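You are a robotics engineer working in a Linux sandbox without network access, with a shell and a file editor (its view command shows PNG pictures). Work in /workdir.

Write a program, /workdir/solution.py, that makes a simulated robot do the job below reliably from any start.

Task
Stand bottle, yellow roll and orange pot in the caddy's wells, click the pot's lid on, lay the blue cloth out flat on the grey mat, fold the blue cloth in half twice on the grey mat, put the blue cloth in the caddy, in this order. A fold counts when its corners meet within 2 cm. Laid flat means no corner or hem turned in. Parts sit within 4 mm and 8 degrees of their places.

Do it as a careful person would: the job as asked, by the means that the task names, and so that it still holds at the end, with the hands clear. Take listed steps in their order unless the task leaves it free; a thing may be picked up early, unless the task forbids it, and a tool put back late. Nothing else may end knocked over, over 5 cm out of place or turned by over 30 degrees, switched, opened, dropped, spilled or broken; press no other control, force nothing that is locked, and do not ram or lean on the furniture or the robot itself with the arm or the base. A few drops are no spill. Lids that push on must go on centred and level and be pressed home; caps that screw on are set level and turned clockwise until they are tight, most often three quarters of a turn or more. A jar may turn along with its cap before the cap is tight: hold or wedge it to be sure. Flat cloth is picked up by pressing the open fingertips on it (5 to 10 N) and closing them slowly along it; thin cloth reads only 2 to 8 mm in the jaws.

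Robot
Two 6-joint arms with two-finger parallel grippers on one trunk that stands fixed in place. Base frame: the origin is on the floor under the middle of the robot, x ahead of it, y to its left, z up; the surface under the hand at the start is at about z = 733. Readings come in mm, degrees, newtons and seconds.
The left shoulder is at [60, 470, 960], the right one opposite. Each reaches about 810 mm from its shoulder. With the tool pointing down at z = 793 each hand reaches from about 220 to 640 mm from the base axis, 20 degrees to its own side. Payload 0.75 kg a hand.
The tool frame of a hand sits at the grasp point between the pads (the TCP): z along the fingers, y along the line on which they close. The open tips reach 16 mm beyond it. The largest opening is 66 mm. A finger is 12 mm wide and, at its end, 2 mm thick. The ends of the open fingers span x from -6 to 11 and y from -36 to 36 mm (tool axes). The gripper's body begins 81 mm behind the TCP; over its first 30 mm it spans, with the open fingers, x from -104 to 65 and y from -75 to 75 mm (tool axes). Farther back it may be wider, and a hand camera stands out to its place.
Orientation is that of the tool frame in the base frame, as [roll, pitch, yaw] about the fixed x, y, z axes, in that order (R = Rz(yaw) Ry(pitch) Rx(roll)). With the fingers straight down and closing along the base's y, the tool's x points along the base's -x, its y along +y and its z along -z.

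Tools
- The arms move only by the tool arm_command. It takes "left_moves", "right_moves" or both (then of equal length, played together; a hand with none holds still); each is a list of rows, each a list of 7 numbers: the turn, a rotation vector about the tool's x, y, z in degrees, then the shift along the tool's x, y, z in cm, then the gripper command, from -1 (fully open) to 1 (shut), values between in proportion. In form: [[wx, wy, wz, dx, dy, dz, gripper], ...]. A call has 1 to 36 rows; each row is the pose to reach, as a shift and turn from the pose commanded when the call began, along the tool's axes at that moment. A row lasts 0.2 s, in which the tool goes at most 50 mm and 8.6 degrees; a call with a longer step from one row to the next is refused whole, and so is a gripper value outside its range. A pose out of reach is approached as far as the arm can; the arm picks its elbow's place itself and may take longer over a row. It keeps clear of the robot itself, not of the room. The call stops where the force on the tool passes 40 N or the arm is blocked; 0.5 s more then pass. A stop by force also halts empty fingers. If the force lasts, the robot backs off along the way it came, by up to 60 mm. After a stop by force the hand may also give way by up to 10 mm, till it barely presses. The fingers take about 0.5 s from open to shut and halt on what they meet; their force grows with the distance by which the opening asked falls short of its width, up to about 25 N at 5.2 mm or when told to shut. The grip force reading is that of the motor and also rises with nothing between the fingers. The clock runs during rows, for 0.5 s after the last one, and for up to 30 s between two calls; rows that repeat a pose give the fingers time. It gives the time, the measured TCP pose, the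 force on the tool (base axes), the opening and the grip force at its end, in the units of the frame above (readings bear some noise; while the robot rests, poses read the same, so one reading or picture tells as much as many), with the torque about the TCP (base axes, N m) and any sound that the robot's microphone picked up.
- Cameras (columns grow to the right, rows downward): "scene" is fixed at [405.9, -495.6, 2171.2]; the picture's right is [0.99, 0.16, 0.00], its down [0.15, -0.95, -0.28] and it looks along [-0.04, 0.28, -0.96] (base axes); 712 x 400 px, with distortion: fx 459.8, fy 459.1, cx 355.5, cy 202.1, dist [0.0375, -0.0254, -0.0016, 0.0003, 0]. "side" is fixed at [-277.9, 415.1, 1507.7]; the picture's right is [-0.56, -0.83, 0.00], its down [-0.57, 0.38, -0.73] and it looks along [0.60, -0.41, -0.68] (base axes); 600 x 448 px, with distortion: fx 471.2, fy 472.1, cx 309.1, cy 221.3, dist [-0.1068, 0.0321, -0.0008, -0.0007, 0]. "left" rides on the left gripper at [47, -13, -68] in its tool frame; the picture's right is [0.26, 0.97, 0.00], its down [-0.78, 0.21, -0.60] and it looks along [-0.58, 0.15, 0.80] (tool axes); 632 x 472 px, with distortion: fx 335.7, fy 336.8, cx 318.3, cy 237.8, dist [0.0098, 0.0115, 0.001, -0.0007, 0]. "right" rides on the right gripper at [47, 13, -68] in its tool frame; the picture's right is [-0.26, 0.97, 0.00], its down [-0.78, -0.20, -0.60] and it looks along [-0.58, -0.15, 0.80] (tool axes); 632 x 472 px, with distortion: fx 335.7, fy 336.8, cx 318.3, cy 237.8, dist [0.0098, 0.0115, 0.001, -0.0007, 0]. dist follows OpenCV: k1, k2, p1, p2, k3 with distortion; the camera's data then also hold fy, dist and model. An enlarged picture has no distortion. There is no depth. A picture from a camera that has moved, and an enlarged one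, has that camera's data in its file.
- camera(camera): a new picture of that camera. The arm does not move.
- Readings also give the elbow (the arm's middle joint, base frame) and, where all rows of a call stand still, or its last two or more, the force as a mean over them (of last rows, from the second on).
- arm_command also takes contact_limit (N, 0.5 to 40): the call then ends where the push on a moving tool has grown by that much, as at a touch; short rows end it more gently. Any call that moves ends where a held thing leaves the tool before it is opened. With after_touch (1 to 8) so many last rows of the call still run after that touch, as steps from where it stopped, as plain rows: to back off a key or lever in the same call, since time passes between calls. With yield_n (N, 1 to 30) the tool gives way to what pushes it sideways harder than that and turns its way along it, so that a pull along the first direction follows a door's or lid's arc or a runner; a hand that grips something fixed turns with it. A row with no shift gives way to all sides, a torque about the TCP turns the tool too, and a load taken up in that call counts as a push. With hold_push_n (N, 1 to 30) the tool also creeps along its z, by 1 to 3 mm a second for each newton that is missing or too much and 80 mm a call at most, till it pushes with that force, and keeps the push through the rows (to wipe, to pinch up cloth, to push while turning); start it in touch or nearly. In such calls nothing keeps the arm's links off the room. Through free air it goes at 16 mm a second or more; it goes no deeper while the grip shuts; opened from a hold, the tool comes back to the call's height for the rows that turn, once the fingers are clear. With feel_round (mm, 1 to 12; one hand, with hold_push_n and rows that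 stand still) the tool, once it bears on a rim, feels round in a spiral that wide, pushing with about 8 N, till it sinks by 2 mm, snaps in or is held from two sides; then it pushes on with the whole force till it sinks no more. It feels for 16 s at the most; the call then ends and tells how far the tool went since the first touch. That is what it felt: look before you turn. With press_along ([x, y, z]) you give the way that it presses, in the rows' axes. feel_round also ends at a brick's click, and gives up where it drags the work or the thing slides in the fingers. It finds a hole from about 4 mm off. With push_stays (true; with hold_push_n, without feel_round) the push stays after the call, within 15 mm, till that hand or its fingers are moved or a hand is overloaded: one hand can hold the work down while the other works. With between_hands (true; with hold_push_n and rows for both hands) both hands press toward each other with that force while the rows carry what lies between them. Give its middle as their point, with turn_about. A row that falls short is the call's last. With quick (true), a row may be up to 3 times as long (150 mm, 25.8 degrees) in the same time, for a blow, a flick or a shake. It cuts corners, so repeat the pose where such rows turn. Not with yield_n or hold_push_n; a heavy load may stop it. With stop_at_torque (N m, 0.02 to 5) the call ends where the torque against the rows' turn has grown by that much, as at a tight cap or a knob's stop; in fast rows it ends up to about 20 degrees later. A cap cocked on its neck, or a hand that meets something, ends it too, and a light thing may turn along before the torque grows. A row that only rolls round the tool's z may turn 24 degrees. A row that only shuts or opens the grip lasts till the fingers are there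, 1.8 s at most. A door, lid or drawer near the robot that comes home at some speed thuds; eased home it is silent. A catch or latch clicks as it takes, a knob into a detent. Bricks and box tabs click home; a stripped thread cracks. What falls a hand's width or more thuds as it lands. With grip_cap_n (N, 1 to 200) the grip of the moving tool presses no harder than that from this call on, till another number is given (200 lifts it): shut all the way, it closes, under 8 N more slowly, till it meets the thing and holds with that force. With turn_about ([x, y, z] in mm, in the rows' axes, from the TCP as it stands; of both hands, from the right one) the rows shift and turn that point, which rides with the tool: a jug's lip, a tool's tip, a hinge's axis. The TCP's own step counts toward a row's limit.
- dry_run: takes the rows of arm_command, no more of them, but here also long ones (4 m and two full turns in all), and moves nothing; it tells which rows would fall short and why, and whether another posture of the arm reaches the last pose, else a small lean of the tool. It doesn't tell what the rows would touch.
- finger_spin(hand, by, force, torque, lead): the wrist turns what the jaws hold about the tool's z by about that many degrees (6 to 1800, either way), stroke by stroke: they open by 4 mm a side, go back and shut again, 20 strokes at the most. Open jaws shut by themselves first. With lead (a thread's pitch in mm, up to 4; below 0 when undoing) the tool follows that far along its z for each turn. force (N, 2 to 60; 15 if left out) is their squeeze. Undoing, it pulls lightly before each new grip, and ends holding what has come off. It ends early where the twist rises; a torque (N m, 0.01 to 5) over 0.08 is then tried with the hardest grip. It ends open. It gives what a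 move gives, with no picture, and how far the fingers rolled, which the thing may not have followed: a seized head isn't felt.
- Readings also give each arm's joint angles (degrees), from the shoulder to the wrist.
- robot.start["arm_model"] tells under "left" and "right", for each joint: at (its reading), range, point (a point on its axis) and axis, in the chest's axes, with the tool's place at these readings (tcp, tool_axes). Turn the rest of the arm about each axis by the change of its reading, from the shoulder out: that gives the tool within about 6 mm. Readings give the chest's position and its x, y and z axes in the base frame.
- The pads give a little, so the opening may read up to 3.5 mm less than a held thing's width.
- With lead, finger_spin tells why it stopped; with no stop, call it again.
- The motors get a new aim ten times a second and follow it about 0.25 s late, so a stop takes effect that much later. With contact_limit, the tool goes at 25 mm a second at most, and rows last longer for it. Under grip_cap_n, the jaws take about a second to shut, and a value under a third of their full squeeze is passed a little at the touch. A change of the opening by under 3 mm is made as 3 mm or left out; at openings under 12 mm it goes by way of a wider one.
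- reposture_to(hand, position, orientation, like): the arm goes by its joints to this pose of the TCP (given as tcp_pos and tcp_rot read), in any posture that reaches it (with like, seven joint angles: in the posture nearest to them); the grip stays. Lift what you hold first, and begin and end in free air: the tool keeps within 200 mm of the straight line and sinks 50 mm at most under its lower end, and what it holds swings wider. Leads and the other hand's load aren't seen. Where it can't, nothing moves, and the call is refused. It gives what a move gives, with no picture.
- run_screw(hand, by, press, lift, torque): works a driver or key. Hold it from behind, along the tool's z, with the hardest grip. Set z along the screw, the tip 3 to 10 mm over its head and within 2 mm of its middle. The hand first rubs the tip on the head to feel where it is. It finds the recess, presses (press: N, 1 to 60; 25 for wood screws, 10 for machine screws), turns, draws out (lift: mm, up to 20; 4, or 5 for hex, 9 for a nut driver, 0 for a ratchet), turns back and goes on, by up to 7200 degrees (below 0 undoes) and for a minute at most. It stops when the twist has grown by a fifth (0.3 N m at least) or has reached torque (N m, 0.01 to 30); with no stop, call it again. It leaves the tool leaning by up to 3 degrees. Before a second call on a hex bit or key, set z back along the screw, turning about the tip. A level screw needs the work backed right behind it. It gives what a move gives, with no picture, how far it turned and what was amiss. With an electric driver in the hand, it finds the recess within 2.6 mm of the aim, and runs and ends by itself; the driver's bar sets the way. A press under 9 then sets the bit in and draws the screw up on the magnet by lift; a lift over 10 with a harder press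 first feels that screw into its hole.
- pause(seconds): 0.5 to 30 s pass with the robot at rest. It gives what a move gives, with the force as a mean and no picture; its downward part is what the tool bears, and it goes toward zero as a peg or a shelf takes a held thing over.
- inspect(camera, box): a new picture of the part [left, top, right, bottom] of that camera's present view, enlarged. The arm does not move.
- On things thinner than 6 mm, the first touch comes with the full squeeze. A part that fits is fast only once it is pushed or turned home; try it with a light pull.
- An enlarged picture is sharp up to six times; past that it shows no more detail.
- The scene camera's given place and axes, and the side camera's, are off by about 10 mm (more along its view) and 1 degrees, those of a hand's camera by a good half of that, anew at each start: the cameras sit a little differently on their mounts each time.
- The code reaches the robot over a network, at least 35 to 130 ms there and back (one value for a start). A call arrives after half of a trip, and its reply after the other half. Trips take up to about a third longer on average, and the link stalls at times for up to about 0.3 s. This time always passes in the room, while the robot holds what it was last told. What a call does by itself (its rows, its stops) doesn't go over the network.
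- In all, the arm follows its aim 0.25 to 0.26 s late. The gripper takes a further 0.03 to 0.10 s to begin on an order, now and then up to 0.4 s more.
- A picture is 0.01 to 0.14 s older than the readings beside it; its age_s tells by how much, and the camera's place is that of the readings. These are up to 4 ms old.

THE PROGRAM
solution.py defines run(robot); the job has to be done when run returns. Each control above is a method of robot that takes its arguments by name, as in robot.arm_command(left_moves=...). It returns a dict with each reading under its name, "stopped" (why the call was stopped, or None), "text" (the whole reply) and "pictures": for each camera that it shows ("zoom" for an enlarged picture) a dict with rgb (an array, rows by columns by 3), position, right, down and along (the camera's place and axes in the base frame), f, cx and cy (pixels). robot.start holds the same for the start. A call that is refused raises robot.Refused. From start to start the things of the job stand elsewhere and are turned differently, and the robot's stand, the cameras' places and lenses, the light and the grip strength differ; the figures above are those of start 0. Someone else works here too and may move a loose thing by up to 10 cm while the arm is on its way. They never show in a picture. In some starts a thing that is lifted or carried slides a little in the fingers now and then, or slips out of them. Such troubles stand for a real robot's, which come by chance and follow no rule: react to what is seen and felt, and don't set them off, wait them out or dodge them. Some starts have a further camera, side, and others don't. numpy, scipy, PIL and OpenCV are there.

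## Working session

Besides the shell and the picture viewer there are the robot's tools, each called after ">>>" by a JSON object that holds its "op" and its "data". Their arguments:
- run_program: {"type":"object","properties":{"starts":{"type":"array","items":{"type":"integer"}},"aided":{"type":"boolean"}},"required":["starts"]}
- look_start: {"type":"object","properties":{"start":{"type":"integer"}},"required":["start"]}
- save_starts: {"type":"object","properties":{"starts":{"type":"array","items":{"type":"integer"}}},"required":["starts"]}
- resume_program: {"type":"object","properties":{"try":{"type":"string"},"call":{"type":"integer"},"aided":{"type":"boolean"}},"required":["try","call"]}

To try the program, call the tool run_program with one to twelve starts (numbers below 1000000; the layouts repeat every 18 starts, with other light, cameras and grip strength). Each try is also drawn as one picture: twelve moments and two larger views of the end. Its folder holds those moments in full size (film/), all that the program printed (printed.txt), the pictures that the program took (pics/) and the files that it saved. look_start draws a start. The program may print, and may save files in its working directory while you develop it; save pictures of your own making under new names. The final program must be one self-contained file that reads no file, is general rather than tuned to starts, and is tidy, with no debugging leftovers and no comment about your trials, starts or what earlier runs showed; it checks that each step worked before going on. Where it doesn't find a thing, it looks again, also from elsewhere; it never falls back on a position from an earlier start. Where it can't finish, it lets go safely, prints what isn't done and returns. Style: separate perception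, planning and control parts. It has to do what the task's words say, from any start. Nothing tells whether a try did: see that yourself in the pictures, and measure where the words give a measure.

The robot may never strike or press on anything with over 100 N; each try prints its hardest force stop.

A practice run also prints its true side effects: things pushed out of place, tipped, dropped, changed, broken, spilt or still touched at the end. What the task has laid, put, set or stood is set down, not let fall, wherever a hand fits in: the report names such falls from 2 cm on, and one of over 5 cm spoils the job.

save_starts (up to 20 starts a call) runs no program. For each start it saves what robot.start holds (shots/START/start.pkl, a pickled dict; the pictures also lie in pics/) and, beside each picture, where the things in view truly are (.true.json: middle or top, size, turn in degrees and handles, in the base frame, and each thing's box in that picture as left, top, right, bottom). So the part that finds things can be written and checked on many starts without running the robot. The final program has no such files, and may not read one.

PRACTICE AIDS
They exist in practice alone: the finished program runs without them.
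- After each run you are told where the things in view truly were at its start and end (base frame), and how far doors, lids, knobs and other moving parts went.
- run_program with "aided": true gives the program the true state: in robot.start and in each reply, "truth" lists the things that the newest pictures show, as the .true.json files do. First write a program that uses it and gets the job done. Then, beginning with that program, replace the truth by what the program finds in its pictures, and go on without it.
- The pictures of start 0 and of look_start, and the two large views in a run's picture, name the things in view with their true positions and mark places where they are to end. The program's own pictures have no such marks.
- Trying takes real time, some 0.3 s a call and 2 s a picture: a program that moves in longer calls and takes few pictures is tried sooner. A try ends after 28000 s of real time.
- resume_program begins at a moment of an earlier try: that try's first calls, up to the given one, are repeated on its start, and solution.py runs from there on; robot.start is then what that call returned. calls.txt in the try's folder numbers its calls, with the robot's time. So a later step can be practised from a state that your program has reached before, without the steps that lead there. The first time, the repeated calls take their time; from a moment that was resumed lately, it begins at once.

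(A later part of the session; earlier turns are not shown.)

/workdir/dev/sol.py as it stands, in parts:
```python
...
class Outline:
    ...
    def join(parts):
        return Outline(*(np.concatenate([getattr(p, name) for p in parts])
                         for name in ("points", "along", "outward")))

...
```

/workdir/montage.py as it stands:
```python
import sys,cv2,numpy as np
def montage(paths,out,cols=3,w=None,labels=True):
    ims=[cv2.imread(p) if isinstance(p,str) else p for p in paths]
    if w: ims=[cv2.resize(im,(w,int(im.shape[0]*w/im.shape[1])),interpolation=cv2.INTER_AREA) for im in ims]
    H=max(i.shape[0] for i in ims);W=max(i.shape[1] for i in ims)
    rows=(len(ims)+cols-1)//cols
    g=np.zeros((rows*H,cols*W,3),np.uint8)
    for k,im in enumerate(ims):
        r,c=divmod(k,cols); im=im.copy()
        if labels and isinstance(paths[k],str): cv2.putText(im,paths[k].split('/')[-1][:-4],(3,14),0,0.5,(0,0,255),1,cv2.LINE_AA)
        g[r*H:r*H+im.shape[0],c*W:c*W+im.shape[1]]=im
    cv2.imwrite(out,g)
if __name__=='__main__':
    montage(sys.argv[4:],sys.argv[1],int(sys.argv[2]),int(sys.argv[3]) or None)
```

```bash
cd /workdir; python3 - <<'EOF'
import pickle,numpy as np,glob
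np.set_printoptions(precision=2,suppress=True,linewidth=200)
D=pickle.load(open(sorted(glob.glob('runs/*/fr.pkl'))[-1],'rb'))
for n,b,q,q2,q0,m,m2,m3,k,F in D[:28]:
    print('n%d'%k,' | '.join('cmd %5.2f bef %5.2f mov %5.2f lag %5.2f %5.2f %5.2f'%(q2[j]-q[j],q[j]-q0[j],m[j]-q0[j],q2[j]-m[j],q2[j]-m2[j],q2[j]-m3[j]) for j in (1,2)))
for part in (D[:14],D[14:28],D[28:42],D[42:]):
  for col in (5,7):
    L=np.array([d[3]-d[col] for d in part]);M=np.array([d[5]-d[4] for d in part])
    print([ '%5.2f %5.2f'%(np.mean(L[M[:,j]>.15,j]),np.mean(L[M[:,j]<-.15,j])) for j in range(6)])
EOF
```

```text
n3 cmd  2.87 bef  0.46 mov  2.99 lag  0.34  0.26  0.26 | cmd -2.41 bef -0.57 mov -2.57 lag -0.41 -0.32 -0.26
n1 cmd  0.13 bef  0.26 mov  0.21 lag  0.18  0.15  0.15 | cmd  0.09 bef -0.26 mov -0.03 lag -0.14 -0.11 -0.11
n3 cmd -0.32 bef  0.15 mov -0.01 lag -0.16 -0.18 -0.20 | cmd -0.28 bef -0.11 mov -0.03 lag -0.36 -0.29 -0.24
n3 cmd  0.76 bef -0.20 mov  0.19 lag  0.37  0.39  0.33 | cmd  0.66 bef -0.24 mov -0.00 lag  0.42  0.36  0.32
n1 cmd  0.28 bef  0.33 mov  0.09 lag  0.52  0.35  0.27 | cmd -0.38 bef  0.32 mov  0.08 lag -0.14 -0.13 -0.03
n3 cmd  2.00 bef  0.27 mov  1.81 lag  0.47  0.45  0.37 | cmd -1.73 bef -0.03 mov -1.21 lag -0.55 -0.49 -0.33
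n3 cmd  1.95 bef  0.37 mov  1.98 lag  0.34  0.29  0.31 | cmd -2.51 bef -0.33 mov -2.36 lag -0.48 -0.39 -0.31
n3 cmd -0.15 bef  0.31 mov -0.03 lag  0.19  0.17  0.15 | cmd  0.11 bef -0.31 mov  0.02 lag -0.22 -0.19 -0.13
n3 cmd -2.68 bef  0.15 mov -1.84 lag -0.69 -0.71 -0.67 | cmd  2.12 bef -0.13 mov  1.56 lag  0.43  0.45  0.39
n3 cmd -0.14 bef -0.67 mov -0.21 lag -0.60 -0.58 -0.54 | cmd  0.15 bef  0.39 mov  0.25 lag  0.29  0.25  0.19
n1 cmd -0.38 bef -0.54 mov -0.11 lag -0.82 -0.68 -0.64 | cmd  0.25 bef  0.19 mov  0.02 lag  0.42  0.43  0.38
n1 cmd  0.51 bef -0.64 mov  0.01 lag -0.14 -0.10 -0.08 | cmd  0.88 bef  0.38 mov  0.96 lag  0.29  0.11  0.07
n1 cmd  0.31 bef -0.08 mov  0.03 lag  0.21  0.20  0.17 | cmd -0.25 bef  0.07 mov -0.01 lag -0.17 -0.15 -0.13
n3 cmd  0.12 bef  0.17 mov  0.02 lag  0.27  0.27  0.30 | cmd -0.10 bef -0.13 mov -0.02 lag -0.21 -0.21 -0.26
n3 cmd  0.57 bef  0.58 mov  1.27 lag -0.12 -0.15 -0.15 | cmd -0.70 bef -1.52 mov -2.20 lag -0.03  0.05  0.05
n3 cmd  2.48 bef -0.15 mov  2.40 lag -0.07 -0.11 -0.18 | cmd  1.91 bef  0.05 mov  1.05 lag  0.90  0.90  0.89
n3 cmd  0.30 bef -0.18 mov  0.52 lag -0.40 -0.40 -0.46 | cmd -0.40 bef  0.89 mov -0.09 lag  0.58  0.59  0.71
n3 cmd  1.97 bef -0.46 mov  1.99 lag -0.48 -0.52 -0.62 | cmd -1.77 bef  0.71 mov -1.96 lag  0.89  0.98  1.17
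n3 cmd  0.57 bef -0.62 mov  0.20 lag -0.24 -0.31 -0.31 | cmd  0.84 bef  1.17 mov  1.01 lag  0.99  1.09  0.98
n3 cmd  2.29 bef -0.31 mov  2.24 lag -0.26 -0.25 -0.22 | cmd  1.63 bef  0.98 mov  1.31 lag  1.30  0.93  0.77
n3 cmd  0.09 bef -0.22 mov  0.10 lag -0.23 -0.26 -0.29 | cmd  0.13 bef  0.77 mov  0.26 lag  0.64  0.66  0.70
n3 cmd -2.08 bef -0.29 mov -0.48 lag -1.90 -1.79 -1.70 | cmd  1.59 bef  0.70 mov  1.03 lag  1.27  1.21  1.11
n3 cmd -1.69 bef -1.70 mov -1.55 lag -1.84 -1.73 -1.66 | cmd -1.61 bef  1.11 mov -0.83 lag  0.33  0.44  0.54
n3 cmd -2.57 bef -1.66 mov -2.31 lag -1.92 -1.70 -1.68 | cmd -2.19 bef  0.54 mov -2.36 lag  0.71  0.67  0.71
n1 cmd -0.09 bef -1.68 mov -0.03 lag -1.73 -1.75 -1.69 | cmd -0.15 bef  0.71 mov  0.08 lag  0.49  0.60  0.65
n1 cmd  0.28 bef -1.69 mov -0.01 lag -1.40 -1.31 -1.32 | cmd  0.27 bef  0.65 mov -0.04 lag  0.96  0.84  0.91
n3 cmd -0.13 bef -1.32 mov  0.04 lag -1.49 -1.47 -1.36 | cmd  0.10 bef  0.91 mov -0.09 lag  1.10  1.09  0.93
n1 cmd -0.87 bef -1.36 mov -0.41 lag -1.83 -1.78 -1.74 | cmd  0.93 bef  0.93 mov  0.84 lag  1.02  0.96  0.94
[' 0.40 -0.34', ' 0.34 -0.64', ' 0.34 -0.48', '-0.09 -0.27', ' 0.22 -0.05', ' 0.16 -0.38']
[' 0.30 -0.31', ' 0.28 -0.60', ' 0.22 -0.30', '-0.09 -0.22', ' 0.12 -0.05', ' 0.20 -0.35']
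[' 0.32 -0.29', '-0.26 -1.87', ' 1.02  0.48', ' 0.37  0.11', '-0.53 -0.46', ' 0.11 -0.41']
[' 0.28 -0.24', '-0.32 -1.70', ' 0.90  0.62', ' 0.38  0.15', '-0.56 -0.40', ' 0.12 -0.36']
['  nan -0.07', ' 0.71 -0.27', '-0.01 -0.81', '-0.96 -1.12', ' 0.51  0.40', ' 1.06  0.26']
['  nan -0.05', ' 0.60 -0.22', '-0.13 -0.67', '-1.00 -1.05', ' 0.46  0.47', ' 1.00  0.34']
[' 0.33 -0.17', ' 0.56 -1.23', ' 0.29 -0.43', '-0.19 -0.67', '-0.05 -0.04', ' 0.44 -0.17']
[' 0.30 -0.15', ' 0.50 -1.07', ' 0.10 -0.34', '-0.24 -0.64', '-0.08  0.09', ' 0.41 -0.15']
numpy/_core/fromnumeric.py:3860: RuntimeWarning: Mean of empty slice.
  return _methods._mean(a, axis=axis, dtype=dtype,
numpy/_core/_methods.py:144: RuntimeWarning: invalid value encountered in scalar divide
  ret = ret.dtype.type(ret / rcount)
```

```bash
cd /workdir; ls; ls src dev runs; wc -l src/*.py dev/*.py; cat build.py last.sh
```

```text
build.py
dev
last.sh
montage.py
pics
runs
shots
solution.py
src
start0
dev:
__pycache__
base.py
calib.py
calib2.py
e1.py
e2.py
e3.py
e4.py
e5.py
fingers.py
hooks.py
sol.py
stiff.py

runs:
002_start0
003_start1
003_start5
003_start7
004_start1
005_start1
005_start5
005_start8
006_start1
007_start1
008_start1
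009_start1
010_start8
011_start8

src:
00_head.py
10_geometry.py
20_views.py
22_colour.py
25_calibration.py
50_control.py
60_setup.py
   26 src/00_head.py
  183 src/10_geometry.py
  163 src/20_views.py
   30 src/22_colour.py
  164 src/25_calibration.py
  169 src/50_control.py
   69 src/60_setup.py
   60 dev/base.py
   41 dev/calib.py
   35 dev/calib2.py
   21 dev/e1.py
   22 dev/e2.py
   27 dev/e3.py
   15 dev/e4.py
   16 dev/e5.py
   38 dev/fingers.py
   91 dev/hooks.py
  804 dev/sol.py
   24 dev/stiff.py
 1998 total
import glob,sys
src=''.join(open(f).read() for f in sorted(glob.glob('/workdir/src/*.py')))
open('/workdir/dev/sol.py','w').write(src)
if len(sys.argv)>1:
    src+=open('/workdir/dev/hooks.py').read()+open(sys.argv[1]).read()
open('/workdir/solution.py','w').write(src.rstrip()+'\n')
d=$(ls -d /workdir/runs/* | tail -1); echo $d; cut -c1-${W:-220} $d/log.txt | tail -${N:-70}; tail -5 $d/printed.txt | cut -c1-300
f=$(ls $d/${1:-a}*.png 2>/dev/null); [ -n "$f" ] && python3 /workdir/montage.py /workdir/pics/m.png ${2:-3} ${3:-500} $f
```

```bash
cd /workdir; cat src/00_head.py src/10_geometry.py src/20_views.py src/22_colour.py
```

```text
"""Pack the cleaning caddy.

The bottle, the roll and the pot are stood in their wells, the lid is clicked on,
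and the cloth is spread on the mat, folded twice and laid in the caddy's tray.
Lengths are in mm, angles in degrees, forces in N.
"""
import itertools
import math

import cv2
import numpy as np
from scipy import ndimage
from scipy.optimize import least_squares
from scipy.spatial.transform import Rotation

TABLE_Z = 730.0
MAT_Z = 733.0
MAT_SIDE = 366.0
TIP_REACH = 16.0
FULL_OPENING = 66.0


class Failure(Exception):
    """A step that could not be done."""


# =============================================================================
# Geometry
# =============================================================================

UP = np.array([0.0, 0.0, 1.0])
FINGERS_DOWN = np.diag([-1.0, 1.0, -1.0])


def norm(v):
    return float(np.linalg.norm(v))


def unit(v):
    v = np.asarray(v, float)
    return v / max(norm(v), 1e-9)


def wrap(angle):
    return (angle + 180.0) % 360.0 - 180.0


def bearing(v):
    return math.degrees(math.atan2(v[1], v[0]))


def heading(angle):
    return np.array([math.cos(math.radians(angle)), math.sin(math.radians(angle))])


def left_of(v):
    return np.array([-v[1], v[0]])


def at_height(xy, z):
    """One point or an array of points of the plan, put at height z."""
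    xy = np.asarray(xy, float)[..., :2]
    return np.concatenate([xy, np.broadcast_to(z, xy.shape[:-1])[..., None]], -1)


def rotation(vector):
    """Rotation matrix of a rotation vector in degrees."""
    return cv2.Rodrigues(np.radians(np.asarray(vector, float)))[0]


def rotation_vector(matrix):
    return Rotation.from_matrix(matrix).as_rotvec(degrees=True)


def frame(position=(0, 0, 0), axes=None):
    pose = np.eye(4)
    pose[:3, 3] = position
    if axes is not None:
        pose[:3, :3] = axes
    return pose


def inverse(pose):
    return frame(-pose[:3, :3].T @ pose[:3, 3], pose[:3, :3].T)


def apply(pose, points):
    return np.asarray(points, float) @ pose[:3, :3].T + pose[:3, 3]


def shifted(pose, shift):
    return frame(pose[:3, 3] + shift, pose[:3, :3])


def nudged(pose, change):
    """The pose shifted by change[:3] and turned in place by change[3:]."""
    return frame(pose[:3, 3] + change[:3], rotation(change[3:]) @ pose[:3, :3])


def plan_pose(xy, yaw, z=0.0):
    return frame(at_height(xy, z), rotation(yaw * UP))


def hand_pose(position, yaw, lean=(0.0, 0.0)):
    """Fingers down and turned by yaw, then swung by |lean| degrees to point along lean."""
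    swing = rotation([lean[1], -lean[0], 0.0])
    return frame(position, swing @ rotation(yaw * UP) @ FINGERS_DOWN)


def yaw_and_lean(pose):
    """The inverse of hand_pose."""
    along = pose[:3, 2]
    lean = unit(along[:2]) * math.degrees(math.atan2(norm(along[:2]), -along[2]))
    level = rotation([lean[1], -lean[0], 0.0]).T @ pose[:3, :3]
    return bearing(-level[:2, 0]), lean


def pose_gap(a, b):
    return norm(a[:3, 3] - b[:3, 3]), norm(rotation_vector(a[:3, :3].T @ b[:3, :3]))


def rectangle(half_x, half_y):
    return np.array([[half_x, half_y], [-half_x, half_y], [-half_x, -half_y], [half_x, -half_y]], float)


class Kinematics:
    """One arm's joint chain, with the offsets by which its motors misread it."""

    JOINTS = [0, 1, 3, 4, 5, 6]

    def __init__(self, model, chest):
        self.rest = np.array(model["at"], float)[self.JOINTS]
        self.limits = np.array(model["range"], float)[self.JOINTS]
        self.points = apply(chest, model["point"])[self.JOINTS]
        self.axes = np.array([unit(chest[:3, :3] @ model["axis"][j]) for j in self.JOINTS])
        tool_axes = Rotation.from_matrix(np.array(model["tool_axes"]).T).as_matrix()
        self.tool = chest @ frame(model["tcp"], tool_axes)
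        self.shoulder, self.elbow, self.wrist = self.points[[1, 2, 4]]
        self.upper = norm(self.elbow - self.shoulder)
        self.fore = norm(self.wrist - self.elbow)
        self.hand = norm(self.tool[:3, 3] - self.wrist)
        self.rest_angles = self._link_angles(self.tool)
        self.signs = np.array([np.sign(self.axes[0, 2]), 1, 1,
                               np.sign(self.axes[3] @ (self.wrist - self.elbow)), 1,
                               np.sign(self.axes[5] @ self.tool[:3, 2])])
        self.joint_offsets = np.zeros(6)
        self.base_offset = np.zeros(3)

    def forward(self, joints):
        pose = np.eye(4)
        for axis, point, angle in zip(self.axes, self.points, joints - self.rest):
            turn = rotation(axis * angle)
            pose = pose @ frame(point - turn @ point, turn)
        return pose @ self.tool

    def _link_angles(self, pose):
        """Azimuth, shoulder, elbow, forearm roll, wrist bend and tool roll, elbow up."""
        reach = pose[:3, 3] - self.hand * pose[:3, 2] - self.shoulder
        span = min(norm(reach), self.upper + self.fore - 1e-6)
        azimuth = bearing(reach)
        rise = math.degrees(math.atan2(reach[2], norm(reach[:2])))
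        opening = math.degrees(math.acos(np.clip(
            (self.upper ** 2 + span ** 2 - self.fore ** 2) / (2 * self.upper * span), -1, 1)))
        bend = 180 - math.degrees(math.acos(np.clip(
            (self.upper ** 2 + self.fore ** 2 - span ** 2) / (2 * self.upper * self.fore), -1, 1)))
        forearm = rotation(azimuth * UP) @ rotation([0, bend - rise - opening, 0])
        wrist = forearm.T @ pose[:3, :3]
        along = wrist[:, 2]
        roll = math.degrees(math.atan2(along[1], -along[2]))
        pitch = math.degrees(math.acos(np.clip(along[0], -1, 1)))
        if abs(roll) > 110:
            roll, pitch = wrap(roll + 180), -pitch
        rest = (rotation([roll, 0, 0]) @ rotation([0, pitch, 0])).T @ wrist
        spin = math.degrees(math.atan2(rest[2, 1], rest[1, 1]))
        return np.array([azimuth, -rise - opening, bend, roll, pitch, spin])

    def solve(self, pose):
        """Joint angles that truly put the tool at the pose."""
        angles = self._link_angles(shifted(pose, -self.base_offset))
        return wrap(self.rest + self.signs * (angles - self.rest_angles))

    def slack(self, pose):
        """How far the wrist is from the stretched arm's length, in mm."""
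        wrist = pose[:3, 3] - self.hand * pose[:3, 2] - self.base_offset
        return self.upper + self.fore - norm(wrist - self.shoulder)

    def reaches(self, pose, slack=10.0):
        if self.slack(pose) < slack:
            return False
        joints = self.solve(pose) - self.joint_offsets
        return bool(np.all(joints > self.limits[:, 0] + 4) and np.all(joints < self.limits[:, 1] - 4))

    def azimuth(self, point):
        return bearing(np.asarray(point)[:2] - self.shoulder[:2])

    def true_pose(self, read_pose, joints):
        drift = self.forward(joints + self.joint_offsets) @ inverse(self.forward(joints))
        return shifted(drift @ read_pose, self.base_offset)

    def motor_pose(self, pose):
        """The pose to command so that the tool truly comes to the given one."""
        joints = self.solve(pose)
        drift = self.forward(joints - self.joint_offsets) @ inverse(self.forward(joints))
        return drift @ shifted(pose, -self.base_offset)

    def pose_of_command(self, command):
        return self.true_pose(command, self.solve(shifted(command, self.base_offset)))


# =============================================================================
# Perception: pictures and edge fitting
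# =============================================================================

def given_pose(picture):
    axes = np.array([picture["right"], picture["down"], picture["along"]], float).T
    return frame(picture["position"], Rotation.from_matrix(axes).as_matrix())


class View:
    """A picture together with the best known pose of its camera."""

    def __init__(self, picture, pose=None):
        self.rgb = np.asarray(picture["rgb"])[..., :3].astype(np.float32)
        self.focal = np.array([picture["f"], picture.get("fy", picture["f"])], float)
        self.centre = np.array([picture["cx"], picture["cy"]], float)
        self.distortion = np.array(picture.get("dist", np.zeros(5)), float)
        self.pose = given_pose(picture) if pose is None else pose
        self.size = np.array(self.rgb.shape[1::-1])
        self.hidden = np.zeros(self.rgb.shape[:2], np.uint8)

    @property
    def eye(self):
        return self.pose[:3, 3]

    def project(self, points, pose=None):
        """Pixels of points; those behind or far beside the camera land outside the picture."""
        pose = self.pose if pose is None else pose
        local = (np.asarray(points, float) - pose[:3, 3]) @ pose[:3, :3]
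        depth = np.maximum(local[..., 2], 1.0)
        x, y = local[..., 0] / depth, local[..., 1] / depth
        k1, k2, p1, p2, k3 = self.distortion
        r2 = np.minimum(x * x + y * y, 2.0)
        gain = 1 + r2 * (k1 + r2 * (k2 + r2 * k3))
        xy = np.clip(x * y, -1, 1)
        bent = np.stack([x * gain + 2 * p1 * xy + p2 * (r2 + 2 * np.minimum(x * x, 2)),
                         y * gain + 2 * p2 * xy + p1 * (r2 + 2 * np.minimum(y * y, 2))], -1)
        return bent * self.focal + self.centre

    def rays(self, pixels):
        pixels = np.asarray(pixels, float)
        flat = ((pixels - self.centre) / self.focal).reshape(-1, 1, 2)
        straight = cv2.undistortPoints(flat, np.eye(3), self.distortion).reshape(pixels.shape)
        return at_height(straight, 1.0) @ self.pose[:3, :3].T

    def on_plane(self, pixels, z):
        """Where the pixels' rays meet the level plane at height z, in the plan."""
        rays = self.rays(pixels)
        return self.eye[:2] + rays[..., :2] * ((z - self.eye[2]) / np.minimum(rays[..., 2:], -1e-3))

    def pixel_size(self, point):
        """Millimetres per pixel at the point's distance."""
        return float((np.asarray(point) - self.eye) @ self.pose[:3, 2]) / self.focal[0]

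    def inside(self, pixels, border=1):
        return np.all((pixels >= border) & (pixels <= self.size - 1 - border), -1)

    def shows(self, pixels):
        return self.inside(pixels) & (sample(self.hidden, pixels, order=0) == 0)

    def hide(self, points, margin=0.0):
        """Mark what lies behind the hull of the points as unseen."""
        points = np.asarray(points, float)
        points = points[(points - self.eye) @ self.pose[:3, 2] > 5]
        if len(points) >= 3:
            hull = cv2.convexHull(np.clip(self.project(points), -8000, 8000).astype(np.int32))
            cv2.fillConvexPoly(self.hidden, hull, 1)
            if margin:
                cv2.polylines(self.hidden, [hull], True, 1, max(1, int(2 * margin)))


def sample(image, pixels, order=1):
    pixels = np.asarray(pixels, float)
    rows, columns = np.atleast_1d(pixels[..., 1]), np.atleast_1d(pixels[..., 0])
    values = ndimage.map_coordinates(image, [rows, columns], order=order, mode="nearest")
    return values.reshape(pixels.shape[:-1])


class Outline:
    """Model points on edges, each with the edge's direction and a step towards its outer side."""

    def __init__(self, points, along, outward):
        self.points, self.along, self.outward = (np.asarray(a, float) for a in (points, along, outward))

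    @staticmethod
    def line(start, end, outward, count):
        start, end = np.asarray(start, float), np.asarray(end, float)
        share = (np.arange(count)[:, None] + 1.0) / (count + 1)
        return Outline(start + share * (end - start), np.tile(unit(end - start), (count, 1)),
                       np.tile(unit(outward), (count, 1)))

    @staticmethod
    def polygon(corners, z, count):
        """The sides of a level polygon whose corners run anticlockwise."""
        return Outline.join([Outline.line(at_height(a, z), at_height(b, z), at_height(-left_of(b - a), 0), count)
                             for a, b in zip(corners, np.roll(corners, -1, 0))])

    @staticmethod
    def circle(centre, radius, count):
        angles = np.linspace(0, 2 * np.pi, count, endpoint=False)
        outward = np.stack([np.cos(angles), np.sin(angles), 0 * angles], 1)
        return Outline(np.asarray(centre) + radius * outward, np.cross(UP, outward), outward)

    @staticmethod
    def join(parts):
        return Outline(*(np.concatenate([getattr(p, name) for p in parts])
                         for name in ("points", "along", "outward")))

    def moved(self, pose):
        turn = pose[:3, :3].T
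        return Outline(apply(pose, self.points), self.along @ turn, self.outward @ turn)

    def only(self, keep):
        return Outline(self.points[keep], self.along[keep], self.outward[keep])


class Matches:
    """Where a picture shows the points of an outline: the steepest drop of a field near each."""

    def __init__(self, view, field, outline, reach, least_step, pose=None, either_way=False):
        pixels = view.project(outline.points, pose)
        along = view.project(outline.points + 0.2 * outline.along, pose) - pixels
        outward = view.project(outline.points + 0.2 * outline.outward, pose) - pixels
        normals = np.stack([-along[:, 1], along[:, 0]], 1)
        normals /= np.maximum(np.linalg.norm(normals, axis=1, keepdims=True), 1e-9)
        normals *= np.where((normals * outward).sum(1) < 0, -1, 1)[:, None]
        offsets = np.arange(-reach - 2.5, reach + 2.51, 0.5)
        probes = pixels[:, None] + normals[:, None] * offsets[:, None]
        profile, seen = sample(field, probes), view.shows(probes)
        steps = profile[:, :-6] - profile[:, 6:]
        steps = (np.abs(steps) if either_way else steps) * (seen[:, :-6] & seen[:, 6:])
        offsets = offsets[3:-3]
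        nearness = 1 - 0.35 * (offsets / (reach + 1)) ** 2
        best = (steps * nearness)[:, 2:-2].argmax(1) + 2
        rows = np.arange(len(best))
        around = np.stack([steps[rows, best + k] for k in range(-2, 3)], 1)
        weights = np.maximum(around - around.min(1, keepdims=True), 0) + 1e-9
        found = offsets[best] + 0.5 * (weights @ np.arange(-2, 3)) / weights.sum(1)
        self.visible = view.shows(pixels)
        self.keep = self.visible & (steps[rows, best] > least_step)
        self.view, self.normals = view, normals[self.keep]
        self.pixels = (pixels + normals * found[:, None])[self.keep]

    def errors(self, points, pose=None):
        """Pixel distances of the outline's points, placed anew, from the edges found."""
        return ((self.view.project(points[self.keep], pose) - self.pixels) * self.normals).sum(1)


def robust_fit(errors, start, prior, spread, scale):
    """Parameters that shrink the pixel errors, outliers aside, while staying near their prior."""
    def residuals(x):
        e = errors(x) / scale
        return np.concatenate([np.sign(e) * np.sqrt(np.log1p(e * e)), (x - prior) / spread])
    origin = np.asarray(start, float)
    fit = least_squares(lambda step: residuals(origin + step - 1), np.ones(len(origin)),
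                        diff_step=1e-4, max_nfev=25, xtol=1e-4, ftol=1e-4)
    return origin + fit.x - 1


def log_brightness(view):
    return np.log(view.rgb.mean(2) + 4.0)


# =============================================================================
# Perception: colours
# =============================================================================

def balanced(view):
    """The picture scaled so that its bright, nearly neutral surfaces are white (1, 1, 1)."""
    if not hasattr(view, "white_balanced"):
        pixels = view.rgb[::4, ::4].reshape(-1, 3)
        top, low = pixels.max(1), pixels.min(1)
        neutral = pixels[(top - low < 0.22 * top) & (top < 252) & (top > 45)]
        if len(neutral) < 100:
            neutral = np.full((1, 3), 200.0)
        level = neutral.mean(1)
        bright = neutral[level >= np.percentile(level, 60)]
        cast = np.median(bright / bright.mean(1, keepdims=True), 0)
        smooth = cv2.GaussianBlur(view.rgb, (0, 0), 0.7)
        view.white_balanced = (smooth / (cast * np.percentile(pixels.mean(1), 97))).astype(np.float32)
    return view.white_balanced


def coloured(view):
    image = balanced(view)
    return image.max(2) - image.min(2) > 0.25 * image.max(2) + 0.03


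def blueness(view):
    red, _, blue = balanced(view).transpose(2, 0, 1)
    return (blue - red) / (blue + red + 0.06)
```

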